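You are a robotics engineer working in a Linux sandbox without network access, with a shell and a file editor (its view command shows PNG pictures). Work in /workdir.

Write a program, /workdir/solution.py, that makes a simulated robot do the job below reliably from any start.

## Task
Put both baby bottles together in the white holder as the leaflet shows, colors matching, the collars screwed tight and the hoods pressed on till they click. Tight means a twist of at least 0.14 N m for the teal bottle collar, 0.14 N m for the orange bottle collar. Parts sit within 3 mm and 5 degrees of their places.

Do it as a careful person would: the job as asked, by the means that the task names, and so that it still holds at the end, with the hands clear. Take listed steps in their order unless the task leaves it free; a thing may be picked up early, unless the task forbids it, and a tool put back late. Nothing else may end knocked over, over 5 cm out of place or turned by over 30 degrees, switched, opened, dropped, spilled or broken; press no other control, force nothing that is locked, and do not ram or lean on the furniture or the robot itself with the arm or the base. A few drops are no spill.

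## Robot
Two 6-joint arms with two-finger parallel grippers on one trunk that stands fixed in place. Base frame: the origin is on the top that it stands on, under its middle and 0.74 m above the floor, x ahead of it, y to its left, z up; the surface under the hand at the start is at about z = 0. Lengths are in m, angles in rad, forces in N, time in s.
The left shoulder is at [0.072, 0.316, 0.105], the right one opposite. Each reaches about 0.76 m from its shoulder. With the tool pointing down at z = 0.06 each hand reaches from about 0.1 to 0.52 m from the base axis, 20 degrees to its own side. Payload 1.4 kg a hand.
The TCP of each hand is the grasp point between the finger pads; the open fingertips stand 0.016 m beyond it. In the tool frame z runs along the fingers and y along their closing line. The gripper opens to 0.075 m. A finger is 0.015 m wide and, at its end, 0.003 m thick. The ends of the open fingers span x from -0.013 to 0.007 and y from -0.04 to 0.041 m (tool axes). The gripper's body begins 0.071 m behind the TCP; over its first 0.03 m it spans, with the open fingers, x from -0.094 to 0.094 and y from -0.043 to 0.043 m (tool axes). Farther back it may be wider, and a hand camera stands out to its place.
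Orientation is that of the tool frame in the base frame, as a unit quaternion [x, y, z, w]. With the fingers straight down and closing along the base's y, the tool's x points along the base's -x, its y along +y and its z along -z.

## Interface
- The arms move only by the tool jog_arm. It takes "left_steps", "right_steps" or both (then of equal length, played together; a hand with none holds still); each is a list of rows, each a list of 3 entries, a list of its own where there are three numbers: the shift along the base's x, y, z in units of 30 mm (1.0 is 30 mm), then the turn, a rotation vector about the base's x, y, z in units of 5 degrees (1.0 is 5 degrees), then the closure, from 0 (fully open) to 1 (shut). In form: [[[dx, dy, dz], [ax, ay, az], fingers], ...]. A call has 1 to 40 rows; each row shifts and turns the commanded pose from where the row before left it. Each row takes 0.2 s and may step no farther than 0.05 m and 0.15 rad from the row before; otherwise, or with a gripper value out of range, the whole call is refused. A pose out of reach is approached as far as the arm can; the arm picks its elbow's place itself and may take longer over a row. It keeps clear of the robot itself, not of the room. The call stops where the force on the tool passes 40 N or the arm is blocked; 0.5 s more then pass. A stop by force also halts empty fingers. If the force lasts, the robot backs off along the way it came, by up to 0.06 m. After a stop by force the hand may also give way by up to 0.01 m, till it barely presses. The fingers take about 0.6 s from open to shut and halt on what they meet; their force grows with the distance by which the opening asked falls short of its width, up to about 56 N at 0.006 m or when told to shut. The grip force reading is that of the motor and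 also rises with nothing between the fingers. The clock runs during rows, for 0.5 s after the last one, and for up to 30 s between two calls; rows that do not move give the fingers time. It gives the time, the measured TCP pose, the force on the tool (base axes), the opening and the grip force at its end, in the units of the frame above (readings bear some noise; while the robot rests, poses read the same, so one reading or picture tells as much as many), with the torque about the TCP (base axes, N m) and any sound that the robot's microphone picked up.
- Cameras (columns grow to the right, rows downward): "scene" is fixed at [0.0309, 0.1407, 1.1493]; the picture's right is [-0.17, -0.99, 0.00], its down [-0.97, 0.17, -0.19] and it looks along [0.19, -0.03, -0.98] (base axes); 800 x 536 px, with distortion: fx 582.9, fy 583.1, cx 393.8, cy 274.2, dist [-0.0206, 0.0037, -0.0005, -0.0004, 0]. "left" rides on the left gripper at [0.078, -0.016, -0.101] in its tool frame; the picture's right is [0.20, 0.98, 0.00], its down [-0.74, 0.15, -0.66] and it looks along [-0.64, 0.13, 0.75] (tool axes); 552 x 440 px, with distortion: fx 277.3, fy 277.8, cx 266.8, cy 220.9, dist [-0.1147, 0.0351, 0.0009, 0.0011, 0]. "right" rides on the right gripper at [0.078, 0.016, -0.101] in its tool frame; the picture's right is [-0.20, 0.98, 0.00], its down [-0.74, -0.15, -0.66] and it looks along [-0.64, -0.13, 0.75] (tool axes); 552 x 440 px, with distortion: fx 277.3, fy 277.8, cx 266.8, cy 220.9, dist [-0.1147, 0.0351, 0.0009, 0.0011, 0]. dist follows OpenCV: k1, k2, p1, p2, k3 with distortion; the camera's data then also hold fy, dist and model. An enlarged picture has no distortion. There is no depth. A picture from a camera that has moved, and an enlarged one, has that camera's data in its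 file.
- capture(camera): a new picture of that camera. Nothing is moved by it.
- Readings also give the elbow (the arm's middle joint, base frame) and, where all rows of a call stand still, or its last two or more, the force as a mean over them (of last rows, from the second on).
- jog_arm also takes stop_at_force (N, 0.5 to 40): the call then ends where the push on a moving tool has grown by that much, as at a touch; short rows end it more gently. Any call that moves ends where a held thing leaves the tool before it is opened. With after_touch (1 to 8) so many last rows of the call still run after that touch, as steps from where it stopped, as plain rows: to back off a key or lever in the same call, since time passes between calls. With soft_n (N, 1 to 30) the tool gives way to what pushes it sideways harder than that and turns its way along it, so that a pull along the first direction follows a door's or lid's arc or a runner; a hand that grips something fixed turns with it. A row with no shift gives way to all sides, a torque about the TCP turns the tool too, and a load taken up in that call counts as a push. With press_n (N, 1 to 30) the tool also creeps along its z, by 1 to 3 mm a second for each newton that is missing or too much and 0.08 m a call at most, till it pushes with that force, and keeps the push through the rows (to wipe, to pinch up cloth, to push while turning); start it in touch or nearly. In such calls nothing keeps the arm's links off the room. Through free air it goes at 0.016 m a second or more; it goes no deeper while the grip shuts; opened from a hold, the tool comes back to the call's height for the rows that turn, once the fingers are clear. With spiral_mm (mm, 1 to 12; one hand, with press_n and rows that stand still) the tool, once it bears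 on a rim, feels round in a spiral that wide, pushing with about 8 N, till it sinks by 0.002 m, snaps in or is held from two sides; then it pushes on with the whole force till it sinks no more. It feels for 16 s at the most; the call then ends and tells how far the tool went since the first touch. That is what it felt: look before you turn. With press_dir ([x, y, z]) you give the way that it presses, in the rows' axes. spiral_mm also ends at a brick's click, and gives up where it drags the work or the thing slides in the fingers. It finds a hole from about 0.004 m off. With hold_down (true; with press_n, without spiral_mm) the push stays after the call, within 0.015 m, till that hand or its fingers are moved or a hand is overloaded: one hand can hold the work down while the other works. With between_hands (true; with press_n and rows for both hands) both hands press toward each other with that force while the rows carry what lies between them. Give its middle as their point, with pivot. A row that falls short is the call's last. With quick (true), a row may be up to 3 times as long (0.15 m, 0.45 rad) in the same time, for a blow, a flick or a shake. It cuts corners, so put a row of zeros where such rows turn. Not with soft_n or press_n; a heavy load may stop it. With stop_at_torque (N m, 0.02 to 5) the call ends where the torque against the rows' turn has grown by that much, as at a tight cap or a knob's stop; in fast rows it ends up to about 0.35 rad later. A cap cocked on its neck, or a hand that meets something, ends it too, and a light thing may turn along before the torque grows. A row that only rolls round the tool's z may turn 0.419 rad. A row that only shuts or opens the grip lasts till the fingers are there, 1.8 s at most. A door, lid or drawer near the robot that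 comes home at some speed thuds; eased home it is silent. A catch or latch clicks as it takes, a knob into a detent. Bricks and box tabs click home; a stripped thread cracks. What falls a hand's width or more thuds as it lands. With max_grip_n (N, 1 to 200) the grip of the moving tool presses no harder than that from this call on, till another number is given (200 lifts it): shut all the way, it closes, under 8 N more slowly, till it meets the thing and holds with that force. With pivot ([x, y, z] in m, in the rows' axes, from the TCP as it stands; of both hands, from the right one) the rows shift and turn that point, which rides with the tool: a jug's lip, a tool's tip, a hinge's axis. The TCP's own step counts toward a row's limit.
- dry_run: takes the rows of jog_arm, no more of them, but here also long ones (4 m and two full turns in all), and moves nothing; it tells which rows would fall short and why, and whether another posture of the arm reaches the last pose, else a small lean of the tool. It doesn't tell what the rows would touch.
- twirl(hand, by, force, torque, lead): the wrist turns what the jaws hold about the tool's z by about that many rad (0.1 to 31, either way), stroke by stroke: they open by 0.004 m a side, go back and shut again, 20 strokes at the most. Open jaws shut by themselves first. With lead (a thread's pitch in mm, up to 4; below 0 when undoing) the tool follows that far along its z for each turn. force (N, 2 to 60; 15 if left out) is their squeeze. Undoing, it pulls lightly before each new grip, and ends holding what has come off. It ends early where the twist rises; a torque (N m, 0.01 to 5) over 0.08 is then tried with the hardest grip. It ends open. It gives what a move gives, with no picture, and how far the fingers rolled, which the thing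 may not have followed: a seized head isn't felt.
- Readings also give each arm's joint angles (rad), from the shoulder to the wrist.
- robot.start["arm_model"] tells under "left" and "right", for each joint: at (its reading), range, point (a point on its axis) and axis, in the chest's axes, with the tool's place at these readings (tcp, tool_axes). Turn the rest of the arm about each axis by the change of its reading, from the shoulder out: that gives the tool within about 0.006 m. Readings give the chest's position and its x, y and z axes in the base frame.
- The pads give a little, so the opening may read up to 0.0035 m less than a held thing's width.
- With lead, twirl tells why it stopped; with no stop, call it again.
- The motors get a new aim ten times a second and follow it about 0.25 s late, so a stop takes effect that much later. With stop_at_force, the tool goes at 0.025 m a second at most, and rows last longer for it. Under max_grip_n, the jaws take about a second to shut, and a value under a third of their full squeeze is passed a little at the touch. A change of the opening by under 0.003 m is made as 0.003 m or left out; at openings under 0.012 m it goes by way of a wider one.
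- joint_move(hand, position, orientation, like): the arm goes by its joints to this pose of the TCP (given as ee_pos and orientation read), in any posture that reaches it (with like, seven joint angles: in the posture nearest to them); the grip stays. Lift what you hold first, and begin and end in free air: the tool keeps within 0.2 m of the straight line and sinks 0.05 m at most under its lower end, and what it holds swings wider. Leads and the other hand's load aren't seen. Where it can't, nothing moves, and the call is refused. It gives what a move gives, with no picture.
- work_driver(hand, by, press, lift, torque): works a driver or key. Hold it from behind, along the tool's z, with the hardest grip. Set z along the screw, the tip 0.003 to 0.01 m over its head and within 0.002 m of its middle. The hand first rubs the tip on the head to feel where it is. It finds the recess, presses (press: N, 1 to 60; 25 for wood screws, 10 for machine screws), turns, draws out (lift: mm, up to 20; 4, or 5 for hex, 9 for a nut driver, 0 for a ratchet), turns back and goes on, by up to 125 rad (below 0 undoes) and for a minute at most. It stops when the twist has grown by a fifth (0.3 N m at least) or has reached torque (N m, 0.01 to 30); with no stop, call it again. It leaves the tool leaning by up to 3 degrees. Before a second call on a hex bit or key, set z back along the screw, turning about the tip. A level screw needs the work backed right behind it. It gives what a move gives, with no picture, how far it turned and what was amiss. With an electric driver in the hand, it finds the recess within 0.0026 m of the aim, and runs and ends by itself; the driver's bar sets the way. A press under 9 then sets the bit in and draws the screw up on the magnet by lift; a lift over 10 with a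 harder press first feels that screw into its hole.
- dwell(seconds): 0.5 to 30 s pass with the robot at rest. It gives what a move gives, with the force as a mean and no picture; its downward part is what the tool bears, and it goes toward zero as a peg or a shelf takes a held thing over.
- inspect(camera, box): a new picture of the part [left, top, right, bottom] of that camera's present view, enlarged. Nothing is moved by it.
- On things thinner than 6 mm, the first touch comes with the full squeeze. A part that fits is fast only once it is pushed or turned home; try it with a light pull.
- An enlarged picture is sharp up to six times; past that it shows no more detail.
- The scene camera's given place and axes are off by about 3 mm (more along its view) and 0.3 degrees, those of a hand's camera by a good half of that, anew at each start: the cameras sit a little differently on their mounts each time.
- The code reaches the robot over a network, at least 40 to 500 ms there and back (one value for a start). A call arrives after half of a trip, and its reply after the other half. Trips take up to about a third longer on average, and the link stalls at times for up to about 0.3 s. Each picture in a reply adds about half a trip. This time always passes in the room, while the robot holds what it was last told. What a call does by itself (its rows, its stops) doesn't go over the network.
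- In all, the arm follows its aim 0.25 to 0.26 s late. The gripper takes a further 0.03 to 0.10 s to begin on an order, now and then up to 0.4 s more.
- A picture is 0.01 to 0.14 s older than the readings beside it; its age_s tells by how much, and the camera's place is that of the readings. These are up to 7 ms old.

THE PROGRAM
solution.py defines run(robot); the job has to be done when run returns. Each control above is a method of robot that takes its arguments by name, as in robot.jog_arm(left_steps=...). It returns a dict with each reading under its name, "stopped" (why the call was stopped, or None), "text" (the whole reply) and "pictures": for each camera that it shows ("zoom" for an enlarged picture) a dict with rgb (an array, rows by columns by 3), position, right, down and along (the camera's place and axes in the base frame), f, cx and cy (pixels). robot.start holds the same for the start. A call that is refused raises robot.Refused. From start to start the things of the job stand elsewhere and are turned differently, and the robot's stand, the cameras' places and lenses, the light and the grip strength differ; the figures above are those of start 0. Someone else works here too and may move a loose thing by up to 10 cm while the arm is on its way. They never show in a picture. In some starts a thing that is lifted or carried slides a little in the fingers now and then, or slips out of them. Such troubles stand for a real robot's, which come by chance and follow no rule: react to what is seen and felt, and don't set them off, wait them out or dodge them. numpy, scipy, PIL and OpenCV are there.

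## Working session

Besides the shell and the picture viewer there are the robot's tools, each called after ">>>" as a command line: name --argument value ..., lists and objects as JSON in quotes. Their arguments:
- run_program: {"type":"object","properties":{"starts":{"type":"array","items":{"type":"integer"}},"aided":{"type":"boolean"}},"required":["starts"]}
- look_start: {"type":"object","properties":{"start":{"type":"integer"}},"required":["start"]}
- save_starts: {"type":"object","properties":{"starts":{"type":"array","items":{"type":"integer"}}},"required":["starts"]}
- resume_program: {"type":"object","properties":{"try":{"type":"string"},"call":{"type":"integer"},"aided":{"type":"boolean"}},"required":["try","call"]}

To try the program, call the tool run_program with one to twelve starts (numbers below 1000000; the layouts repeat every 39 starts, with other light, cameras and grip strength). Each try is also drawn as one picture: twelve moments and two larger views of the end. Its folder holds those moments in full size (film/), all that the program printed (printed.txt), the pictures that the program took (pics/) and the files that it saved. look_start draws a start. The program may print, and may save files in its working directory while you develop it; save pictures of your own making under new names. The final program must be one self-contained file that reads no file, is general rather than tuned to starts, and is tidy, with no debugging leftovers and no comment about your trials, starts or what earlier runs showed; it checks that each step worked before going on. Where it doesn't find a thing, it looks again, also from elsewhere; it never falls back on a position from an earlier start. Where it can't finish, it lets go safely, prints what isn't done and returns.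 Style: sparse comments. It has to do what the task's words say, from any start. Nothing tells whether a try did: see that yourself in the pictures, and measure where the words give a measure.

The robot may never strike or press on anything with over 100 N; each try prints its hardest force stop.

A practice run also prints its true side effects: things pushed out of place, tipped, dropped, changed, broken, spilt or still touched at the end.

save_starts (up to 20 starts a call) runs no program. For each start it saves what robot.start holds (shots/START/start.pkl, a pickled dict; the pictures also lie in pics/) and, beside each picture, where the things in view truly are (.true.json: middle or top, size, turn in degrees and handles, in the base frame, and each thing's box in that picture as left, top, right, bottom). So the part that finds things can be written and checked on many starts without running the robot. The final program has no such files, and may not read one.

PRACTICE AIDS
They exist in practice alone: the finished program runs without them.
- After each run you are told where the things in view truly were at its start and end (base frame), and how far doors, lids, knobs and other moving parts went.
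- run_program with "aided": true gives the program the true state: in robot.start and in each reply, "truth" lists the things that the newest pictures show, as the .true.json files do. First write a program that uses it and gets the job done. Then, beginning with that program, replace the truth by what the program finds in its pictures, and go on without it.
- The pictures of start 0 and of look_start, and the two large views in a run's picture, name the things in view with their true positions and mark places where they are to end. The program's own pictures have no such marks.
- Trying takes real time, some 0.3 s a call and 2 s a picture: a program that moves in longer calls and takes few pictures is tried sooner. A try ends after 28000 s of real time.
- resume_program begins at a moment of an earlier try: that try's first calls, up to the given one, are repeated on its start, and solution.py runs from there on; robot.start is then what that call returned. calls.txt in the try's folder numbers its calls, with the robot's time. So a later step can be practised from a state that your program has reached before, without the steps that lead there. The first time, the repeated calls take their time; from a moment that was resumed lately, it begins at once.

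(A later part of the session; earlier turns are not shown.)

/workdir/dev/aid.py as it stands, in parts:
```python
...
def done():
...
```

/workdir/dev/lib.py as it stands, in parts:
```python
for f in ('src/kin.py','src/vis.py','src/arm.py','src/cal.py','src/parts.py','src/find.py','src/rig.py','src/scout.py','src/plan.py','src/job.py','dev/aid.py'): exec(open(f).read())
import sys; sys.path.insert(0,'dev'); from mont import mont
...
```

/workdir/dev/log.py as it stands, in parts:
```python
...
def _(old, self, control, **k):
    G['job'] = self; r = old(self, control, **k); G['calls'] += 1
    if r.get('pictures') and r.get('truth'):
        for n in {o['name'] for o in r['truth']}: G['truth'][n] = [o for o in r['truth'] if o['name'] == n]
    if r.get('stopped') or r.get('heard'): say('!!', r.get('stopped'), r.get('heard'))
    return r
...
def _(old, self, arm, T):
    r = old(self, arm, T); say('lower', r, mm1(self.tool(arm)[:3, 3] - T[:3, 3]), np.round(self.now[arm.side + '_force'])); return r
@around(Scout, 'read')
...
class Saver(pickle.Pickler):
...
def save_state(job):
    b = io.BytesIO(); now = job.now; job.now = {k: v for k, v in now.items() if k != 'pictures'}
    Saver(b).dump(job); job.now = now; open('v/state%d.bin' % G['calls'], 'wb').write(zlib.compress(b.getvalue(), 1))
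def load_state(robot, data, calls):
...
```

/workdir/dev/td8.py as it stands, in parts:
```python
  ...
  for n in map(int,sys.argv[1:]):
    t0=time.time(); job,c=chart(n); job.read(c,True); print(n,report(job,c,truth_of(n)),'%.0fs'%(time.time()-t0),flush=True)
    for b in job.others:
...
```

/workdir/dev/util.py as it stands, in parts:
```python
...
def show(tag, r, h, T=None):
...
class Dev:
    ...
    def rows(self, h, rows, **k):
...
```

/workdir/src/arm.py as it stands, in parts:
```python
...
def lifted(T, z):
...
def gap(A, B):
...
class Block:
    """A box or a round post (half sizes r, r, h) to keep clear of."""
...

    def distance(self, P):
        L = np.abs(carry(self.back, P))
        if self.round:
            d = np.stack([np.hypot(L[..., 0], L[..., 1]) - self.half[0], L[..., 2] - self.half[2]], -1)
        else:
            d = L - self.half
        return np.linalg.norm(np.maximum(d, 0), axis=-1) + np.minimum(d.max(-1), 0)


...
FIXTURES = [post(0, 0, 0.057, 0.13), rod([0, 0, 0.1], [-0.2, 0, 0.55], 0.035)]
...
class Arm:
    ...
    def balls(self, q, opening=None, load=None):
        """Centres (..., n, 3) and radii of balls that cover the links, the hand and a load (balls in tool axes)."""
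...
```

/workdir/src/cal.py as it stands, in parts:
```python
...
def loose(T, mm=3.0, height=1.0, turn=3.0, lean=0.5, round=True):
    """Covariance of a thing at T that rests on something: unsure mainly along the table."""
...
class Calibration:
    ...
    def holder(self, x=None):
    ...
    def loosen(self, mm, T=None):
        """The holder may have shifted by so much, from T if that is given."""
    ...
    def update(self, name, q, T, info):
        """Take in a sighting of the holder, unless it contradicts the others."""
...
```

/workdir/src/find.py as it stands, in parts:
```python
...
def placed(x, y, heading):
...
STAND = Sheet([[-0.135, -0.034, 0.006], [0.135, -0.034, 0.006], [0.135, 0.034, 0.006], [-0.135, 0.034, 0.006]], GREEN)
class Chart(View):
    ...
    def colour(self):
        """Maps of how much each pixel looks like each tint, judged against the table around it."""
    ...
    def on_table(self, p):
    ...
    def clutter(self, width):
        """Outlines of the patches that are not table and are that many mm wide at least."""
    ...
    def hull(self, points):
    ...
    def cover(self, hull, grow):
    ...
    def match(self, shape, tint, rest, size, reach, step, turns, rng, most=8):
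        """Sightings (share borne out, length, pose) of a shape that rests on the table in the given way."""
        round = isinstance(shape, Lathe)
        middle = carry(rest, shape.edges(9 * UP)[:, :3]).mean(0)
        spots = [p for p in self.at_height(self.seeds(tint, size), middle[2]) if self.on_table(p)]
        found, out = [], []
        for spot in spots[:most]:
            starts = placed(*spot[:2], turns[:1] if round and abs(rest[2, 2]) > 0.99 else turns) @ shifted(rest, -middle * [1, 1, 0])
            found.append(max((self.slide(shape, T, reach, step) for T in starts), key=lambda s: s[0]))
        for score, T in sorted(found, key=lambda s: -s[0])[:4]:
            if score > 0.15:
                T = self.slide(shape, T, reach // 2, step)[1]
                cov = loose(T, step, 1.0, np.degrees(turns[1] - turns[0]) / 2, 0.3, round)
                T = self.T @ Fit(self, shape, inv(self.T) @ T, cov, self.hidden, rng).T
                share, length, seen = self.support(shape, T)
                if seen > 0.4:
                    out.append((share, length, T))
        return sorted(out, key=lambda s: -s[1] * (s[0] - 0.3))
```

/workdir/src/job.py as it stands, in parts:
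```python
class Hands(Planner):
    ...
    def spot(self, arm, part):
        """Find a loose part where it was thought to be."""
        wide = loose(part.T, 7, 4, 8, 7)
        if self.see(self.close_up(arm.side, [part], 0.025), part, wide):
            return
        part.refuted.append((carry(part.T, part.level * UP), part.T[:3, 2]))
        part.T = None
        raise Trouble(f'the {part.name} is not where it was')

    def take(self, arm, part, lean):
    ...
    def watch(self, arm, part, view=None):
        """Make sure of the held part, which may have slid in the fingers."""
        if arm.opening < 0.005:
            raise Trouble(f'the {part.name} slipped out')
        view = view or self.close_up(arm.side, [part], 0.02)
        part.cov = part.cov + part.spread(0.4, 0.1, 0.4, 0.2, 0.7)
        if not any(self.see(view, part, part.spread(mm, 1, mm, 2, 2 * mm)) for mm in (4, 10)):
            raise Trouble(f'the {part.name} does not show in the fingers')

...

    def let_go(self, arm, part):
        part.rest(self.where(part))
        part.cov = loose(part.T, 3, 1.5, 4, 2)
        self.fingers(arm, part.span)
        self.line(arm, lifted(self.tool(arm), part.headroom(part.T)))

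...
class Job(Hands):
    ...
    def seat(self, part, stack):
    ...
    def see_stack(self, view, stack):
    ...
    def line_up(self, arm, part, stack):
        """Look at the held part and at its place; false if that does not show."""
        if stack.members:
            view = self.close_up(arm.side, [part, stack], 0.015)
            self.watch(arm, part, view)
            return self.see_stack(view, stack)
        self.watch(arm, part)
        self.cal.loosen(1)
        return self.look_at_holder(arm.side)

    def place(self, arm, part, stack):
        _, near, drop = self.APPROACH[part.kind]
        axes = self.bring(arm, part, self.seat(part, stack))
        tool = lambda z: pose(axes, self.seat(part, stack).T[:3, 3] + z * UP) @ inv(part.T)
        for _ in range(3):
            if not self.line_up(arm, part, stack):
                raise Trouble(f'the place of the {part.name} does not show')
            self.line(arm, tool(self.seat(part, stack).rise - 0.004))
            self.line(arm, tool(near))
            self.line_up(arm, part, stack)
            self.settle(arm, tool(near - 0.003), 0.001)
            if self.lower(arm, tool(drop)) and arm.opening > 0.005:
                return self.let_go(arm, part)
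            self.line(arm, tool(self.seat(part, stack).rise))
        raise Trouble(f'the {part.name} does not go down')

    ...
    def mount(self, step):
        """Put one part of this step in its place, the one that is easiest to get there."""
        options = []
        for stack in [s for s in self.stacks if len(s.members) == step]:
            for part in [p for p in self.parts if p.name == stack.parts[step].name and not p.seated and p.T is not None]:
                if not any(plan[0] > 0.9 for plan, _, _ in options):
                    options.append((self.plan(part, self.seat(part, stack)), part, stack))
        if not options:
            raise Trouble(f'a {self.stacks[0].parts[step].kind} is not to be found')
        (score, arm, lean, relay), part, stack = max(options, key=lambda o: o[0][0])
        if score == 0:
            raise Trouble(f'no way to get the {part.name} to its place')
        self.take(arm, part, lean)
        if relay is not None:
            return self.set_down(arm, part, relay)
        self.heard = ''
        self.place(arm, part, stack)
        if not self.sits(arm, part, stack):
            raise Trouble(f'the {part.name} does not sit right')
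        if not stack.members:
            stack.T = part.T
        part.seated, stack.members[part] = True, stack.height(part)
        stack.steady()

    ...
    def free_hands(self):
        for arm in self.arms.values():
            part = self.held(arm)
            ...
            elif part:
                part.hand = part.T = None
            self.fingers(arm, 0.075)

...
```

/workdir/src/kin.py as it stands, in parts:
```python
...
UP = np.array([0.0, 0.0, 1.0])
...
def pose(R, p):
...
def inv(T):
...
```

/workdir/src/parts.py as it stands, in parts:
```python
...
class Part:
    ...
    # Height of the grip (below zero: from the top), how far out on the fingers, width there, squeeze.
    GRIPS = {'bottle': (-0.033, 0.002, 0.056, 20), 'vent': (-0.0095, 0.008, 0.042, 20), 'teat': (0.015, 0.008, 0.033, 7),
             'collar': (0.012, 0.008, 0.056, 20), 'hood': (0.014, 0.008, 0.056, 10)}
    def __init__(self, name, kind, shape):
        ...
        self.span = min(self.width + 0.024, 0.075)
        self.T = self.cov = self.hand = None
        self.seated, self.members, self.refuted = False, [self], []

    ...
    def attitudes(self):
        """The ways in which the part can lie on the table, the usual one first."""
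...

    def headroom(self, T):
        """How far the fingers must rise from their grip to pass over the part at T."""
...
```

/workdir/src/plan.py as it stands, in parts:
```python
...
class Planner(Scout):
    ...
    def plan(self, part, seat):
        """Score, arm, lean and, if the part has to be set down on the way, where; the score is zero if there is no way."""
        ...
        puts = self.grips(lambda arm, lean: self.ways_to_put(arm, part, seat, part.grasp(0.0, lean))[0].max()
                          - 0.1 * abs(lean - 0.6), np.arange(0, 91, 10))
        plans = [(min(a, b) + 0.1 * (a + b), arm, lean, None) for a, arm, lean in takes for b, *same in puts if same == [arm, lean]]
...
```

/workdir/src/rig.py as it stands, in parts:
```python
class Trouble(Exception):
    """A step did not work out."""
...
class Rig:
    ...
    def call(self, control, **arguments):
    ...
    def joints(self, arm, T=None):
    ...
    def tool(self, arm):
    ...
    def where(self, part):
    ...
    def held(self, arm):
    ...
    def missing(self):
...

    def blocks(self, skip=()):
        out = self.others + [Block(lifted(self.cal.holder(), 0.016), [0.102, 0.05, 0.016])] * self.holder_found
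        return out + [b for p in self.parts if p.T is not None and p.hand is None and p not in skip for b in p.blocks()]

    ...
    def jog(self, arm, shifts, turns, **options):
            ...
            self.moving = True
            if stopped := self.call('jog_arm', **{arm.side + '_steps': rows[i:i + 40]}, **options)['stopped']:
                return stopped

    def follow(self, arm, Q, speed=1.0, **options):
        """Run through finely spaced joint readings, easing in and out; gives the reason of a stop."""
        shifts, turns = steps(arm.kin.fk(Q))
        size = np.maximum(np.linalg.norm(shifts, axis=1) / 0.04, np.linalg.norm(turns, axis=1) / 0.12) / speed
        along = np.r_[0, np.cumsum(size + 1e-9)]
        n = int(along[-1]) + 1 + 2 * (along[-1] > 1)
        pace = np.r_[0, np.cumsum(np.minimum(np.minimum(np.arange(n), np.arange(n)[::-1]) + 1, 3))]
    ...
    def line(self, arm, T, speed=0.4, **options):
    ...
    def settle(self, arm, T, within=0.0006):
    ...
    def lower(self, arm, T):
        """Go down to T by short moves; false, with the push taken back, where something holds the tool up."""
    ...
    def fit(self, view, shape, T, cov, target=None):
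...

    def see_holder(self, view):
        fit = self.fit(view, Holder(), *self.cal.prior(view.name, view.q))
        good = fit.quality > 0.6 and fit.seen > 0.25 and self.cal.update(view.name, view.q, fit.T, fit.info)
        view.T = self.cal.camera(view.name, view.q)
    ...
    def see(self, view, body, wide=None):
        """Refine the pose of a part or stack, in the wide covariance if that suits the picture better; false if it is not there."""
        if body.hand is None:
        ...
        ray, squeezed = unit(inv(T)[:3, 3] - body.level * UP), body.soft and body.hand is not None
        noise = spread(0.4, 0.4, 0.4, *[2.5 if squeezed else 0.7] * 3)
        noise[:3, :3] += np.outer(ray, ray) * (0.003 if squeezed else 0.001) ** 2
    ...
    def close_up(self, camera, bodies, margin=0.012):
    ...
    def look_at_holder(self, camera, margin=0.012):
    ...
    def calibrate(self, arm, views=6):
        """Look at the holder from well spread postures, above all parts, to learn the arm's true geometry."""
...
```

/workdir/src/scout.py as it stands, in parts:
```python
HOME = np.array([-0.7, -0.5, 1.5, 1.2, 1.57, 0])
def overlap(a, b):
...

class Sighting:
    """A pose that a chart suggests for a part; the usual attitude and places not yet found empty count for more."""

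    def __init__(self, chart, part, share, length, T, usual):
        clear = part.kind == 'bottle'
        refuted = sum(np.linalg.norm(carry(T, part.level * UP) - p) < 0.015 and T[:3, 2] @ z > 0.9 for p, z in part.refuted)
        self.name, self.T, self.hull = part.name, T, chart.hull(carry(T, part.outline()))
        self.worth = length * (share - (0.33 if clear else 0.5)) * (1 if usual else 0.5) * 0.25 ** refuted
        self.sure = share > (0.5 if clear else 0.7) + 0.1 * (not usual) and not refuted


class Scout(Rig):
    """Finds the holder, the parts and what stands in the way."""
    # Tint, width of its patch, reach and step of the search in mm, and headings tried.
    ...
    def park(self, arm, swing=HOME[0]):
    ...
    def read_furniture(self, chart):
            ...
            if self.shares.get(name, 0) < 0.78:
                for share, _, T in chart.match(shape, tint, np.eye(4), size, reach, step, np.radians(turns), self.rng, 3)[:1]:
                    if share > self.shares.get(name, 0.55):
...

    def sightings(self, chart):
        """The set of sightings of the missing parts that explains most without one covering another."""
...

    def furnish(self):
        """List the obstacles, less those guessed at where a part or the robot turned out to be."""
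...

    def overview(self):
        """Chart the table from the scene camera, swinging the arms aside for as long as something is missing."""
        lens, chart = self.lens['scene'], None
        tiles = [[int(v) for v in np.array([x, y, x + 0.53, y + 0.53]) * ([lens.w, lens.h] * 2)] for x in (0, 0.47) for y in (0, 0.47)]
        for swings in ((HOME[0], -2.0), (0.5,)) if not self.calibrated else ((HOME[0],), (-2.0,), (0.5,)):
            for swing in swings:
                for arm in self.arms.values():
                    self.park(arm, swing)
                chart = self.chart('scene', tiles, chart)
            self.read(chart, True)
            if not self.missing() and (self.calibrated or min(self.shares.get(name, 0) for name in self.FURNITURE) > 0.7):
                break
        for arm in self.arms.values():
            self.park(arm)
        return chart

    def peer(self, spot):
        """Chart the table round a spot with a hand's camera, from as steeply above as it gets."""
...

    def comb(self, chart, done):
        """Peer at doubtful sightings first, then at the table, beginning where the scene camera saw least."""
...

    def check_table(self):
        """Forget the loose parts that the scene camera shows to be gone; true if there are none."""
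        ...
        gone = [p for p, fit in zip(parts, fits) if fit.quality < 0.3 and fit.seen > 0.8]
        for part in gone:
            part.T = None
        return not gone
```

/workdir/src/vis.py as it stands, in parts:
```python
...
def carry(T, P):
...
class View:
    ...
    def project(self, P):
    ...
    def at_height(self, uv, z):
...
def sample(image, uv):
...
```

View /tmp/m.png

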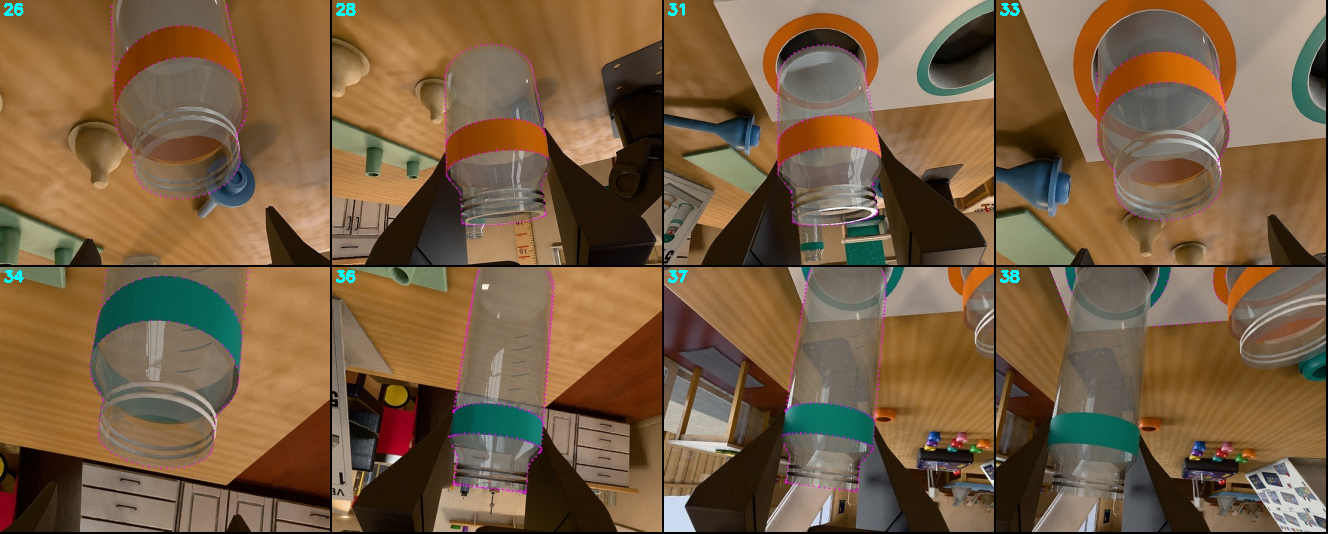

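```bash
cd /workdir && python - <<'EOF'
import re
s=open('src/scout.py').read()
a=s.index('class Sighting:'); b=s.index('class Scout(Rig):')
s=s[:a]+'''class Sighting:
    """A pose that a chart suggests for a part; odd attitudes, long moves and places found empty count against it."""

    def __init__(self, chart, part, share, length, seen, T, usual):
        clear, middle = part.kind == 'bottle', carry(T, part.level * UP)
        refuted = sum(np.linalg.norm(middle - p) < 0.015 and T[:3, 2] @ z > 0.9 for p, z in part.refuted)
        odd = (not usual) + (part.last is not None and np.linalg.norm((middle - part.last)[:2]) > 0.16)
        self.name, self.T, self.hull = part.name, T, chart.hull(carry(T, part.outline()))
        self.worth = length * (share - (0.33 if clear else 0.5)) * 0.5 ** odd * 0.25 ** refuted
        self.sure = share > (0.53 if clear else 0.74) + 0.08 * odd + 0.3 * max(0.85 - seen, 0) and not refuted


'''+s[b:]
a=s.index('    def sightings(self, chart):'); b=s.index('    def furnish(self):')
s=s[:a]+'''    def vacant(self, part, T):
        """Whether the part could be at T without reaching into the robot, the holder or another part."""
        blocks = FIXTURES + [b for p in self.parts if p.T is not None and p.hand is None for b in p.blocks()]
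        return all(b.distance(carry(T, part.balls()[:, :3])).min() > -0.002 for b in blocks + [self.holder_block()])

    def sightings(self, chart):
        """The sightings of the missing parts that explain most without one covering another, and the rest."""
        wanted, seen = [part.name for part in self.missing()], []
        for part in {part.name: part for part in self.missing()}.values():
            size, reach = {'vent': (25, 54), 'bottle': (56, 45)}.get(part.kind, (2000 * part.shape.radius, 18))
            for k, rest in enumerate(part.attitudes()):
                for found in chart.match(part.shape, part.tint, rest, size, reach, 3, np.radians(range(0, 360, 15)), self.rng):
                    seen += [Sighting(chart, part, *found, k == 0)] * self.vacant(part, found[-1])
        seen, best = [s for s in seen if s.worth > 0], []
        for _ in range(60):
            chosen = []
            for s in sorted(seen, key=lambda s: -s.worth * self.rng.uniform(0.3, 1)):
                if sum(c.name == s.name for c in chosen) < wanted.count(s.name) and not any(overlap(s.hull, c.hull) for c in chosen):
                    chosen.append(s)
            best = max(best, chosen, key=lambda some: sum(s.worth for s in some))
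        return best, [s for s in seen if not any(overlap(s.hull, c.hull) for c in best)]

    def adopt(self, sighting):
        for part in [part for part in self.missing() if part.name == sighting.name][:1]:
            if self.vacant(part, sighting.T):
                part.rest(sighting.T)
                part.cov = loose(part.T, 4, 1, 4, 0.5)

    def read(self, chart, overhead=False):
        """Take from a chart what is still missing."""
        chart.colour()
        self.read_furniture(chart)
        large = chart.clutter(90)
        solids = [carry(part.T, part.outline()) for part in self.parts if part.T is not None] + [b.corners() for b in FIXTURES[2:]]
        for outline in large + tuple(map(chart.hull, solids)):
            chart.cover(outline, 3)
        if self.calibrated:
            chosen, rest = self.sightings(chart)
            for sighting in chosen:
                chart.cover(sighting.hull, 10)
                self.adopt(sighting) if sighting.sure else rest.append(sighting)
            self.guesses += rest
        if overhead:
            self.clutter = []
            if 'stand' in self.places:
                chart.cover(chart.hull(carry(self.places['stand'], np.vstack([STAND.corners, STAND.corners + 0.04 * UP]))), 8)
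            for outline in large + chart.clutter(14):
                (x, y), size, angle = cv2.minAreaRect(1000 * chart.at_height(outline[:, 0], 0)[:, :2].astype(np.float32))
                half = np.r_[np.array(size) / 2000, min(min(size) / 700, 0.2)]
                self.clutter.append(Block(placed(x / 1000, y / 1000, np.radians(angle)), half))
        self.furnish()

'''+s[b:]
a=s.index('    def overview(self):'); b=s.index('    def peer(self, spot):')
s=s[:a]+'''    def overview(self):
        """Chart the table from the scene camera, swinging the arms aside for as long as something is missing."""
        lens, chart = self.lens['scene'], None
        tiles = [[int(v) for v in np.array([x, y, x + 0.53, y + 0.53]) * ([lens.w, lens.h] * 2)] for x in (0, 0.47) for y in (0, 0.47)]
        for swing in (HOME[0], -2.0, 0.5):
            for arm in self.arms.values():
                self.park(arm, swing)
            chart = self.chart('scene', tiles, chart)
            if swing != HOME[0] or not self.calibrated:
                self.read(chart, True)
                if not (self.calibrated and self.missing()) and min(self.shares.get(name, 0) for name in self.FURNITURE) > 0.7:
                    break
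        for arm in self.arms.values():
            self.park(arm)
        self.table = chart

'''+s[b:]
a=s.index('    def comb(self'); b=s.index('    def check_table(self):')
s=s[:a]+'''    def comb(self, done):
        """Peer at doubtful sightings first, then where missing parts last were, then where the scene camera saw least."""
        spots = np.mgrid[0.08:0.6:0.22, -0.77:0.8:0.22, 0:1].reshape(3, -1).T
        around = self.table.project(spots[:, None] + np.mgrid[-5:6, -5:6, 0:1].reshape(3, -1).T * 0.022)
        unseen = 1 - sample(self.table.known.astype(np.float32), around).mean(1)
        spots = [spots[i] for i in np.argsort(np.abs(spots[:, 1]) - unseen) if self.table.on_table(spots[i])]
        visited = []
        while not done():
            wanted = [part.name for part in self.missing()]
            hints = [s.T[:3, 3] for s in sorted(self.guesses, key=lambda s: -s.worth) if s.name in wanted][:4]
            hints += [part.last for part in self.missing() if part.last is not None]
            fresh = [p * [1, 1, 0] for p in hints + spots if all(np.linalg.norm((p - q)[:2]) > 0.04 for q in visited)]
            if not fresh:
                return
            visited.append(fresh[0])
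            self.peer(fresh[0])

    def find_holder(self):
        self.overview()
        self.comb(lambda: 'holder' in self.shares)
        if 'holder' not in self.shares or not self.look_at_holder('scene', 0.03) and self.shares['holder'] < 0.7:
            self.shares.pop('holder', None)
            raise Trouble('the holder is not to be seen')

    def survey(self):
        """Find the holder, calibrate the arms on it, and find all parts whose place is not known."""
        self.guesses = []
        for arm in self.arms.values():
            self.park(arm)
        self.cal.loosen(2)
        if not self.holder_found or not self.look_at_holder('scene', 0.03) and not any(stack.members for stack in self.stacks):
            self.shares.pop('holder', None)
            self.find_holder()
        if not self.calibrated:
            for arm in self.arms.values():
                learnt = self.calibrate(arm)
                self.park(arm)
                if not learnt:
                    raise Trouble(f'the {arm.side} camera does not find the holder')
            self.calibrated, self.shares = True, {'holder': 1.0}
        self.check_table()
        if self.missing():
            self.overview()
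            self.comb(lambda: not self.missing())
            for sighting in sorted(self.guesses, key=lambda s: -s.worth):
                self.adopt(sighting)
            self.furnish()

'''+s[b:]
s=s.replace("""        for part in gone:
            part.T = None
""","""        for part in gone:
            part.lose(self.where(part))
""")
s=s.replace("for share, _, T in chart.match","for share, _, _, T in chart.match")
open('src/scout.py','w').write(s)

s=open('src/find.py').read()
s=s.replace("out.append((share, length, T))","out.append((share, length, seen, T))").replace('Sightings (share borne out, length, pose)','Sightings (share borne out, length and share of the outline seen, pose)')
open('src/find.py','w').write(s)

s=open('src/arm.py').read()
s=s.replace('''    def distance(self, P):
        L = np.abs''','''    def corners(self):
        return carry(self.T, np.mgrid[-1:2:2, -1:2:2, -1:2:2].reshape(3, -1).T * self.half)

    def distance(self, P):
        L = np.abs''')
open('src/arm.py','w').write(s)

s=open('src/parts.py').read()
s=s.replace("self.T = self.cov = self.hand = None\n","self.T = self.cov = self.hand = self.last = None\n")
s=s.replace('''    def headroom(self, T):''','''    def lose(self, T):
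        self.last, self.T, self.hand = carry(T, self.level * UP), None, None

    def refute(self):
        self.refuted.append((carry(self.T, self.level * UP), self.T[:3, 2]))
        self.lose(self.T)

    def headroom(self, T):''')
open('src/parts.py','w').write(s)

s=open('src/rig.py').read()
s=s.replace('''    def blocks(self, skip=()):
        out = self.others + [Block(lifted(self.cal.holder(), 0.016), [0.102, 0.05, 0.016])] * self.holder_found
''','''    def holder_block(self):
        return Block(lifted(self.cal.holder(), 0.016), [0.102, 0.05, 0.016])

    def blocks(self, skip=()):
        out = self.others + [self.holder_block()] * self.holder_found
''')
s=s.replace("fit.quality > 0.6 and fit.seen > 0.25 and","fit.quality > 0.6 + max(0.3 - fit.seen, 0) and fit.seen > 0.1 and")
open('src/rig.py','w').write(s)

s=open('src/job.py').read()
s=s.replace('''        part.refuted.append((carry(part.T, part.level * UP), part.T[:3, 2]))
        part.T = None
''','''        part.refute()
''')
s=s.replace("        return self.look_at_holder(arm.side)\n","        return self.look_at_holder(arm.side) or self.look_at_holder('scene')\n")
s=s.replace('''        part.T = None
        return False
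''','''        part.lose(part.T)
        return False
''')
s=s.replace("                part.hand = part.T = None\n","                part.lose(self.where(part))\n")
s=s.replace('''        if score == 0:
            raise''','''        if score == 0:
            part.refute()
            raise''')
open('src/job.py','w').write(s)
EOF
sed -i "s/^    if r.get('stopped') or r.get('heard'): say/    if r.get('stopped') or r.get('heard'): say/" dev/log.py
./mk dev/log.py && sed -i 's/job,c=chart(n); job.read(c,True)/job,c=chart(n); job.calibrated=True; job.read(c,True)/' dev/td8.py && OMP_NUM_THREADS=1 python dev/td8.py 50 64
```

```text
50 l0.88 h0.99 s0.90 pegs2 cl12 tbo:hid?(1094,0)?(1095,0)?(3,0) 16s
64 l0.97 h0.99 s0.88 pegs2 cl10 sbo:MISS?(936,0)?(18,0) tho:MISS?(11,0) 15s
```

>>> run_program --starts '[39,43,58]' --aided true

```text
start 39: the program ran to its end; ended at 669 s after 432 calls; force stops 0; side effects: wb vent teal is still touched; picture: runs/021_start39/film.png
truly, at the start (base frame, m): bottle holder middle [0.385, 0.137, 0.016], turned -107.0 degrees; tall baby bottle middle [0.329, 0.425, 0.07], turned -85.0 degrees; long vent tube middle [0.214, 0.253, 0.013], turned -54.0 degrees; wide teat middle [0.504, 0.487, 0.019], turned 59.0 degrees; short baby bottle middle [0.224, 0.384, 0.045], turned 131.0 degrees; short vent tube middle [0.462, 0.589, 0.017], turned 135.0 degrees; wide teat middle [0.141, 0.14, 0.019], turned -16.0 degrees; teal bottle collar middle [0.219, 0.049, 0.01], turned 161.0 degrees; teal bottle hood middle [0.256, -0.176, 0.024], turned -146.0 degrees; orange bottle collar middle [0.241, -0.085, 0.01], turned -75.0 degrees; orange bottle hood middle [0.434, -0.045, 0.024], turned 85.0 degrees; pink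 button rim middle [0.315, -0.34, 0.012], turned -90.0 degrees; orange button rim middle [0.385, -0.41, 0.012], turned -90.0 degrees; red button rim middle [0.315, -0.41, 0.012], turned -90.0 degrees; blue button rim middle [0.245, -0.34, 0.012], turned -90.0 degrees; green button rim middle [0.385, -0.48, 0.012], turned -90.0 degrees
truly, at the end (base frame, m): bottle holder middle [0.385, 0.137, 0.016], turned -107.0 degrees; tall baby bottle middle [0.399, 0.187, 0.076], turned 3.0 degrees; long vent tube middle [0.25, 0.459, 0.275], turned 145.0 degrees; wide teat middle [0.504, 0.487, 0.019], turned 59.0 degrees; short baby bottle middle [0.371, 0.088, 0.051], turned 71.0 degrees; short vent tube middle [0.462, 0.589, 0.017], turned 135.0 degrees; wide teat middle [0.141, 0.14, 0.019], turned -16.0 degrees; teal bottle collar middle [0.219, 0.049, 0.01], turned 161.0 degrees; teal bottle hood middle [0.256, -0.176, 0.024], turned -146.0 degrees; orange bottle collar middle [0.241, -0.085, 0.01], turned -75.0 degrees; orange bottle hood middle [0.434, -0.045, 0.024], turned 85.0 degrees; yellow button rim middle [0.245, -0.48, 0.012], turned -90.0 degrees; purple button rim middle [0.245, -0.41, 0.012], turned -90.0 degrees; teal button rim middle [0.315, -0.48, 0.012], turned -90.0 degrees; red button rim middle [0.315, -0.41, 0.012], turned -90.0 degrees; blue button rim middle [0.245, -0.34, 0.012], turned -90.0 degrees

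start 43: the program ran to its end; ended at 590 s after 314 calls; force stops 0; side effects: wb vent orange is still touched; picture: runs/021_start43/film.png
truly, at the start (base frame, m): bottle holder middle [0.183, -0.102, 0.016], turned -8.0 degrees; tall baby bottle middle [0.364, 0.331, 0.07], turned 124.0 degrees; long vent tube middle [0.379, -0.069, 0.013], turned 63.0 degrees; wide teat middle [0.285, 0.054, 0.019], turned -6.0 degrees; short baby bottle middle [0.165, 0.089, 0.045], turned 66.0 degrees; short vent tube middle [0.207, 0.236, 0.013], turned -40.0 degrees; wide teat middle [0.252, 0.131, 0.019], turned 94.0 degrees; teal bottle collar middle [0.341, -0.266, 0.01], turned 100.0 degrees; teal bottle hood middle [0.428, -0.231, 0.024], turned -33.0 degrees; orange bottle collar middle [0.117, -0.466, 0.01], turned -91.0 degrees; orange bottle hood middle [0.501, -0.417, 0.024], turned 67.0 degrees; drying stand middle [0.41, 0.135, 0.023], turned -90.0 degrees; leaflet middle [0.593, -0.074, 0.133], turned -89.0 degrees; pink button rim middle [0.315, -0.64, 0.012], turned -90.0 degrees; blue button rim middle [0.245, -0.64, 0.012], turned -90.0 degrees; orange button rim middle [0.385, -0.71, 0.012], turned -90.0 degrees
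truly, at the end (base frame, m): bottle holder middle [0.183, -0.102, 0.016], turned -8.0 degrees; tall baby bottle middle [0.133, -0.093, 0.076], turned 35.0 degrees; long vent tube middle [0.379, -0.069, 0.013], turned 63.0 degrees; wide teat middle [0.285, 0.054, 0.019], turned -6.0 degrees; short baby bottle middle [0.236, -0.108, 0.051], turned 77.0 degrees; short vent tube middle [0.249, -0.435, 0.28], turned 94.0 degrees; wide teat middle [0.252, 0.131, 0.019], turned 94.0 degrees; teal bottle collar middle [0.341, -0.266, 0.01], turned 100.0 degrees; teal bottle hood middle [0.428, -0.231, 0.024], turned -33.0 degrees; orange bottle collar middle [0.117, -0.466, 0.01], turned -91.0 degrees; orange bottle hood middle [0.501, -0.417, 0.024], turned 67.0 degrees; blue button rim middle [0.245, -0.64, 0.012], turned -90.0 degrees; pink button rim middle [0.315, -0.64, 0.012], turned -90.0 degrees; purple button rim middle [0.245, -0.71, 0.012], turned -90.0 degrees; red button rim middle [0.315, -0.71, 0.012], turned -90.0 degrees; orange button rim middle [0.385, -0.71, 0.012], turned -90.0 degrees

start 58: the program ran to its end; ended at 528 s after 302 calls; force stops 0; side effects: none; picture: runs/021_start58/film.png
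truly, at the start (base frame, m): bottle holder middle [0.386, 0.147, 0.016], turned -92.0 degrees; tall baby bottle middle [0.26, 0.728, 0.07], turned 84.0 degrees; long vent tube middle [0.141, 0.453, 0.013], turned 120.0 degrees; wide teat middle [0.441, 0.539, 0.023], turned -148.0 degrees; short baby bottle middle [0.293, 0.512, 0.045], turned 173.0 degrees; short vent tube middle [0.579, 0.568, 0.013], turned -74.0 degrees; wide teat middle [0.274, 0.591, 0.019], turned 72.0 degrees; teal bottle collar middle [0.087, 0.101, 0.01], turned -50.0 degrees; teal bottle hood middle [0.278, 0.303, 0.024], turned -84.0 degrees; orange bottle collar middle [0.421, 0.349, 0.01], turned 105.0 degrees; orange bottle hood middle [0.236, -0.1, 0.024], turned 30.0 degrees; orange button rim middle [0.385, -0.31, 0.012], turned -90.0 degrees; green button rim middle [0.385, -0.38, 0.012], turned -90.0 degrees; red button rim middle [0.315, -0.31, 0.012], turned -90.0 degrees; pink button rim middle [0.315, -0.24, 0.012], turned -90.0 degrees; teal button rim middle [0.315, -0.38, 0.012], turned -90.0 degrees
truly, at the end (base frame, m): bottle holder middle [0.386, 0.147, 0.016], turned -92.0 degrees; tall baby bottle middle [0.386, 0.199, 0.076], turned 44.0 degrees; long vent tube middle [0.301, 0.235, 0.013], turned 139.0 degrees; wide teat middle [0.441, 0.539, 0.023], turned -148.0 degrees; short baby bottle middle [0.384, 0.097, 0.051], turned 103.0 degrees; short vent tube middle [0.579, 0.568, 0.013], turned -74.0 degrees; wide teat middle [0.274, 0.591, 0.019], turned 72.0 degrees; teal bottle collar middle [0.087, 0.101, 0.01], turned -50.0 degrees; teal bottle hood middle [0.278, 0.303, 0.024], turned -84.0 degrees; orange bottle collar middle [0.421, 0.349, 0.01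], turned 105.0 degrees; orange bottle hood middle [0.236, -0.1, 0.024], turned 30.0 degrees; yellow button rim middle [0.245, -0.38, 0.012], turned -90.0 degrees; teal button rim middle [0.315, -0.38, 0.012], turned -90.0 degrees; purple button rim middle [0.245, -0.31, 0.012], turned -90.0 degrees; red button rim middle [0.315, -0.31, 0.012], turned -90.0 degrees; green button rim middle [0.385, -0.38, 0.012], turned -90.0 degrees
```

```bash
cd /workdir; for r in 39 43 58; do echo == $r; ./tr 021_start$r . 150 | sed -n '/plan .* vent/,$p' | head -22;  ./tr 021_start$r Trouble; done
```

```text
== 39
 352  516 plan short vent _
 352  516  -> 0.58 L 1.92 (230,223,4)
 352  516 plan tall vent _
 352  516  -> 1.05 L 1.40 None
 352  516 take L tall vent 1.40
 356  525  see tall vent v101 l Y  q0.98/0.72 (214,256,13) t83 err(-0,3,0) T83
 361  531  lower Y (-0.0,-0.2,4.5) [-0. -0.  2.]
 365  537  shut 38.7
 368  540  see tall vent v103 l Y  q0.99/0.58 (212,255,61) t82 err(-3,3,-2) T83 in(-1.6,-0.4,12.9) -79
 368  540 place L tall vent teal-stack
 371  550  see tall vent v104 l Y  q0.94/0.58 (398,191,234) t0 err(1,5,0) T1 in(-2.4,-0.3,13.8) -79
 371  550  see teal-stack v104 l N  q0.00/0.00 q0.00/0.00 (397,190,76) t0 err(-2,3,0) T0
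 371  550 >>> Trouble: the place of the tall vent does not show
 371  550 set_aside L tall vent
 376  563  lower Y (0.1,-0.0,0.2) [-0. -0.  1.]
 380  568 survey
 383  576  holder v105 s Y  q1.00/0.70 s0 (385,139) err(-0,2)
 384  576 plan short vent _
 384  576  -> 0.59 L 1.92 (270,208,4)
 384  576 plan tall vent _
 384  576  -> 1.28 L 1.05 None
 384  576 take L tall vent 1.05
 168  288 >>> Trouble: the tall bottle does not go down
 236  371 >>> Trouble: the tall bottle does not go down
 307  456 >>> Trouble: the tall bottle does not go down
 371  550 >>> Trouble: the place of the tall vent does not show
 401  610 >>> Trouble: the place of the tall vent does not show
 431  665 >>> Trouble: the place of the tall vent does not show
== 43
 153  297 plan short vent _
 153  297  -> 1.28 L 1.05 None
 153  297 take L short vent 1.05
 157  305  see short vent v49 l Y  q0.93/1.00 (201,238,14) t78 err(-6,2,1) T79
 163  312  lower Y (0.0,-0.8,-0.3) [ 0. -1.  1.]
 164  315  shut 38.9
 167  319  see short vent v51 l Y  q0.92/0.84 (201,236,64) t79 err(-6,1,1) T78 in(-0.3,0.5,8.1) -61
 167  319 place L short vent orange-stack
 170  328  see short vent v52 l Y  q0.81/0.84 q0.81/0.85 (226,-107,158) t0 err(-8,0,-1) T1 in(-0.6,0.6,8.6) -61
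 170  328  see orange-stack v52 l N  q1.00/0.10 (227,-108,51) t0 err(-9,0,0) T0
 170  328 >>> Trouble: the place of the short vent does not show
 170  328 set_aside L short vent
 175  341  lower Y (-0.0,0.1,0.7) [ 0. -2.  0.]
 179  347 survey
 182  352  holder v53 s Y  q0.98/0.80 s0 (176,-100) err(-7,2)
 183  352 plan short vent _
 183  352  -> 0.99 L 1.05 None
 183  352 take L short vent 1.05
 187  360  see short vent v55 l Y  q0.94/1.00 (179,57,14) t78 err(-8,0,1) T79
 193  367  lower Y (1.4,-0.7,0.2) [-1. -1.  1.]
 197  374  shut 40.0
 200  377  see short vent v57 l Y  q0.92/0.86 (179,57,63) t80 err(-8,0,-0) T78 in(-0.5,0.5,9.9) -61
 170  328 >>> Trouble: the place of the short vent does not show
 203  387 >>> Trouble: the place of the short vent does not show
 235  444 >>> Trouble: the place of the short vent does not show
 265  497 >>> Trouble: the place of the short vent does not show
 267  507 >>> Trouble: stopped on the way (stopped in row 35 (right hand): the held thing left the tool; the commanded pose is now the measured one)
 313  584 >>> Trouble: the place of the short vent does not show
== 58
 132  208 plan short vent _
 132  208  -> 0 None None None
 132  208 plan tall vent _
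 132  208  -> 1.23 L 1.40 None
 132  208 take L tall vent 1.40
 136  216  see tall vent v42 l Y  q0.98/0.70 (143,455,14) t83 err(2,2,1) T83
 141  221  lower Y (0.8,0.7,-0.0) [-1. -1.  3.]
 145  227  shut 38.6
 148  230  see tall vent v44 l Y  q0.86/0.57 (144,457,61) t82 err(2,2,-1) T83 in(-2.1,0.5,9.3) -79
 148  230 place L tall vent teal-stack
 151  238  see tall vent v45 l Y  q0.97/0.63 (389,202,227) t1 err(4,3,4) T1 in(2.3,0.9,12.2) -80
 151  238  see teal-stack v45 l N  q0.00/0.00 q0.00/0.00 (389,202,76) t0 err(3,3,0) T0
 151  238 >>> Trouble: the place of the tall vent does not show
 151  238 set_aside L tall vent
 152  243  !! stopped in row 15 (left hand): the held thing left the tool; the commanded pose is now the measured one thud
 152  243 >>> Trouble: stopped on the way (stopped in row 15 (left hand): the held thing left the tool; the commanded pose is now the measured one)
 152  243 set_aside L tall vent
 158  258  lower Y (-0.7,-0.3,0.8) [-2. -1.  1.]
 162  263 survey
 165  269  holder v46 s Y  q0.99/0.75 s0 (389,150) err(3,3)
 166  269 plan short vent _
 166  269  -> 0 None None None
 151  238 >>> Trouble: the place of the tall vent does not show
 152  243 >>> Trouble: stopped on the way (stopped in row 15 (left hand): the held thing left the tool; the commanded pose is now the measured one)
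 170  278 >>> Trouble: the tall vent is not where it was
 194  315 >>> Trouble: no way to grip the tall vent
 200  323 >>> Trouble: no way to get the short vent to its place
 301  524 >>> Trouble: no way to get the short vent to its place
```

```bash
cd /workdir && ./tr 021_start39 . 150 | sed -n '/plan tall bottle/,$p' | head -28; ./tr 021_start39 'read|peer' 150
```

```text
 113  220 plan tall bottle _
 113  220  -> 1.33 L 0.70 None
 113  220 take L tall bottle 0.70
 117  227  see tall bottle v41 l Y  q0.65/0.68 q0.65/0.68 (326,428,68) t0 err(-3,3,-2) T0
 122  235  lower Y (-0.3,0.1,-0.3) [ 0.  1. -1.]
 123  237  shut 53.9
 126  240  see tall bottle v43 l Y  q0.59/0.85 q0.59/0.84 (327,427,132) t1 err(-1,2,-1) T0 in(-1.8,-0.4,2.2) -39
 126  240 place L tall bottle teal-stack
 129  247  see tall bottle v44 l Y  q0.59/0.86 q0.60/0.86 (401,188,122) t0 err(-0,3,-0) T1 in(-2.0,-0.5,2.3) -38
 130  247  holder v45 l Y  q0.99/0.16 s1 (383,139) err(-2,2)
 134  251  see tall bottle v46 l Y  q0.56/0.86 q0.56/0.86 (398,188,109) t0 err(0,2,1) T2 in(-2.1,-0.5,2.8) -38
 135  251  holder v47 l Y  q1.00/0.21 s0 (384,139) err(-1,2)
 140  258  lower N (2.7,-0.6,21.1) [ 3. -1.  1.]
 143  261  see tall bottle v48 l Y  q0.55/0.84 q0.51/0.86 (391,189,116) t3 err(2,2,0) T5 in(-2.5,-0.6,3.0) -39
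 144  261  holder v49 l Y  q0.97/0.20 s0 (384,139) err(-1,2)
 148  266  see tall bottle v50 l Y  q0.60/0.83 q0.59/0.85 (400,188,110) t1 err(1,3,0) T2 in(-2.6,-0.5,3.3) -40
 149  266  holder v51 l Y  q0.98/0.19 s0 (384,139) err(-1,2)
 153  271  lower N (1.9,1.0,22.7) [-3.  1. -2.]
 156  274  see tall bottle v52 l Y  q0.52/0.81 q0.63/0.81 (394,188,120) t7 err(1,2,-1) T8 in(-3.2,-0.5,4.1) -47
 157  274  holder v53 l Y  q0.96/0.14 s0 (384,138) err(-1,1)
 161  279  see tall bottle v54 l Y  q0.60/0.81 q0.60/0.81 (399,188,111) t0 err(1,3,1) T1 in(-3.2,-0.5,4.1) -47
 162  279  holder v55 l Y  q0.99/0.15 s0 (384,139) err(-1,2)
 167  286  lower N (3.0,-0.5,21.6) [ 1.  0. -2.]
 168  288 >>> Trouble: the tall bottle does not go down
 168  288 set_aside L tall bottle
 173  296  lower Y (-0.3,-0.2,0.8) [1. 0. 1.]
 177  301 survey
 180  307  holder v56 s Y  q1.00/0.89 s0 (384,139) err(-1,2)
   9   10   read chart1 4s l0.95 h0.99 s0.94 others 20 missing: ['short bottle', 'short vent', 'teat', 'orange collar', 'orange hood', 'tall bottle', 
  62  105   read chart2 17s h1.00 l0.95 s0.92 others 15 missing: ['short bottle', 'short vent'] guess: ['short bottle(241,386)', 'short bottle(244,374
  69  135   read chart3 5s h1.00 l0.95 s0.92 others 14 missing: ['short bottle'] guess: ['short bottle(241,-663)', 'short bottle(241,386)', 'short bot
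  71  149  peer (307,-628,0)
  74  155   read chart4 2s h1.00 l0.95 s0.92 others 14 missing: ['short bottle'] guess: ['short bottle(531,-584)', 'short bottle(282,-615)']
  74  155  peer (241,386,-0)
  78  168   read chart5 1s h1.00 l0.95 s0.92 others 14 missing: ['short bottle'] guess: ['short bottle(223,385)']
  78  168  peer (80,330,0)
  78  168  peer (80,550,0)
  81  176   read chart6 2s h1.00 l0.95 s0.92 others 14 missing: [] guess: []
```

```bash
cd /workdir && python - <<'EOF'
def sub(f, *pairs):
    s=open(f).read()
    for a,b in pairs:
        assert s.count(a)==1,(f,a,s.count(a))
        s=s.replace(a,b)
    open(f,'w').write(s)
open('dev/sub.py','w').write('''def sub(f, *pairs):
    f='/workdir/'+f; s=open(f).read()
    for a,b in pairs:
        assert s.count(a)==1,(f,a,s.count(a))
        s=s.replace(a,b)
    open(f,'w').write(s)
def cut(f, start, end, new):
    f='/workdir/'+f; s=open(f).read(); assert s.count(start)==1,(start,s.count(start)); a=s.index(start); b=s.index(end,a+1) if end else len(s)
    open(f,'w').write(s[:a]+new+s[b:])
''')
sub('src/rig.py',
('''            if stopped := self.call('jog_arm', **{arm.side + '_steps': rows[i:i + 40]}, **options)['stopped']:
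                return stopped
''','''            if stopped := self.call('jog_arm', **{arm.side + '_steps': rows[i:i + 40]}, **options)['stopped']:
                if 'left the tool' in stopped and self.held(arm):
                    self.dropped(self.held(arm))
                return stopped

    def dropped(self, part):
        part.lose(self.where(part))
        raise Trouble(f'the {part.name} slipped out')
'''),
('''        good = fit.quality > 0.6 + max(0.3 - fit.seen, 0) and fit.seen > 0.1 and self.cal.update(view.name, view.q, fit.T, fit.info)
        view.T = self.cal.camera(view.name, view.q)
        return good
''','''        good = fit.quality > 0.6 + max(0.3 - fit.seen, 0) and fit.seen > 0.1 and self.cal.update(view.name, view.q, fit.T, fit.info)
        view.T = self.cal.camera(view.name, view.q)
        return bool(good) if good or fit.seen > 0.3 else None
'''),
('''    def see_holder(self, view):
''','''    def see_holder(self, view):
        """Refine the calibration; false if the holder is not there, None if too little of its place is in view."""
'''),
('''in the wide covariance if that suits the picture better; false if it is not there."""''','''in the wide covariance if that suits the picture better; tells as see_holder does."""'''),
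('''            return False
        ray, squeezed''','''            return False if fit.seen > 0.3 else None
        ray, squeezed'''),
('''*[2.5 if squeezed else 0.7] * 3)''','''*[2.5 if squeezed else 0.7 if body.hand is None else 1.3] * 3)'''),
)
sub('src/job.py',
('''            raise Trouble(f'the {part.name} slipped out')
''','''            self.dropped(part)
'''),
('''        """Look at the held part and at its place; false if that does not show."""
        if stack.members:
            view = self.close_up(arm.side, [part, stack], 0.015)
            self.watch(arm, part, view)
            return self.see_stack(view, stack)
        self.watch(arm, part)
        self.cal.loosen(1)
        return self.look_at_holder(arm.side) or self.look_at_holder('scene')
''','''        """Look at the held part and at its place."""
        view = self.close_up(arm.side, [part] + [stack] * bool(stack.members), 0.02)
        self.watch(arm, part, view)
        there = self.see_stack(view, stack) if stack.members else None
        for camera in (arm.side, 'scene'):
            if there is None:
                self.cal.loosen(1)
                there = self.look_at_holder(camera)
        if there is False:
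            raise Trouble(f'the place of the {part.name} is not where it was')
'''),
('''        tool = lambda z: pose(axes, self.seat(part, stack).T[:3, 3] + z * UP) @ inv(part.T)
        for _ in range(3):
            if not self.line_up(arm, part, stack):
                raise Trouble(f'the place of the {part.name} does not show')
            self.line(arm, tool(self.seat(part, stack).rise - 0.004))
            self.line(arm, tool(near))
            self.line_up(arm, part, stack)
            self.settle(arm, tool(near - 0.003), 0.001)
            if self.lower(arm, tool(drop)) and arm.opening > 0.005:
                return self.let_go(arm, part)
            self.line(arm, tool(self.seat(part, stack).rise))
        raise''','''        tool = lambda z, x=0, y=0: pose(axes, self.seat(part, stack).T[:3, 3] + axes @ [x, y, z]) @ inv(part.T)
        self.line_up(arm, part, stack)
        self.line(arm, tool(self.seat(part, stack).rise - 0.004))
        for aside in 0.0025 * np.array([[0, 0], [1, 0], [-1, 0], [0, 1], [0, -1]]):
            self.line(arm, tool(near))
            self.line_up(arm, part, stack)
            self.settle(arm, tool(near - 0.003, *aside), 0.001)
            if self.lower(arm, tool(drop, *aside)):
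                return self.let_go(arm, part)
        self.line(arm, tool(self.seat(part, stack).rise))
        raise'''),
('''    def let_go(self, arm, part):
''','''    def let_go(self, arm, part):
        if arm.opening < 0.005:
            self.dropped(part)
'''),
)
sub('src/plan.py',('''                          - 0.1 * abs(lean - 0.6), np.arange''','''                          - (0.6 * max(lean - 0.4, 0) if part.kind == 'bottle' else 0.1 * abs(lean - 0.6)), np.arange'''))
sub('src/parts.py',("'vent': (-0.0095, 0.008, 0.042, 20)","'vent': (-0.0095, 0.004, 0.042, 20)"))
sub('dev/log.py',("np.round(self.now[arm.side + '_force'])); return r","np.round(self.now[arm.side + '_force']), self.now['text'][:200].split('t:')[0].replace('\\n', ' ') if not r or gap(self.tool(arm), T)[0] > 0.003 else '', np.round(self.joints(arm), 2) if gap(self.tool(arm), T)[0] > 0.003 else ''); return r"),
("Saver(b).dump(job)","job.lens = {k: v for k, v in job.lens.items()}; Saver(b).dump(job)"))
EOF
./mk dev/log.py; cat dev/tp.py; ls runs/021_start43/v/state*
```

```text
exec(open('dev/lib.py').read())
import json
def setup(s):
    job=Job(Fake(s)); th=json.load(open(f'shots/{s}/pics/000_scene.true.json'))['things']; from_truth(job,th)
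    L=[o for o in th if o['name']=='leaflet']
    c=L[0]['centre'] if L else [.6,job.cal.x[51]*.8,.133]
    job.others[0]=Block(pose(rot([0,.49,0]),c),[.005,.21,.15]); return job
if __name__=='__main__':
 for s in map(int,sys.argv[1:]):
  job=setup(s); t0=time.time(); out=[]
  N=lambda n:[p for p in job.parts if p.name==n]
  B=N('tall baby bottle')+N('short baby bottle'); V=N('long vent tube')+N('short vent tube'); T=N('wide teat'); C=N('teal bottle collar')+N('orange bottle collar'); H=N('teal bottle hood')+N('orange bottle hood')
  for k,(PP,dz,rise) in enumerate(((B,None,.045),(V,None,None),(T,.003,.025),(C,-.008,.06),(H,.002,.05))):
    for i,p in enumerate(PP):
        x=(-.052,.052)[i]; top=.006+B[i].shape.height
        z=.006 if k==0 else top-p.shape.height+.011 if k==1 else top+dz
        seat=Seat(standing(carry(job.cal.holder(),[x,0,z])),rise or p.shape.height+.005,[q[i] for q in (B,V,T,C)[:k] if len(q)>i])
        txt=p.kind[0]
        for _ in range(3):
            pl=job.plan(p,seat)
            if pl is None: txt+='NONE'; break
            txt+='%s%d%s'%(pl[1].side[0].upper(),round(np.degrees(pl[2])),'' if pl[0]>.8 else '(%.2f)'%pl[0])
            if pl[3] is None: break
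            p.rest(pl[3]); txt+='>'
        p.rest(seat.T); out.append(txt)
  print(s,' '.join(out),'%.0fs'%(time.time()-t0),flush=True)
runs/021_start43/v/state117.bin
runs/021_start43/v/state153.bin
runs/021_start43/v/state179.bin
runs/021_start43/v/state183.bin
runs/021_start43/v/state213.bin
runs/021_start43/v/state217.bin
runs/021_start43/v/state244.bin
runs/021_start43/v/state248.bin
runs/021_start43/v/state276.bin
runs/021_start43/v/state293.bin
runs/021_start43/v/state4.bin
runs/021_start43/v/state83.bin
```

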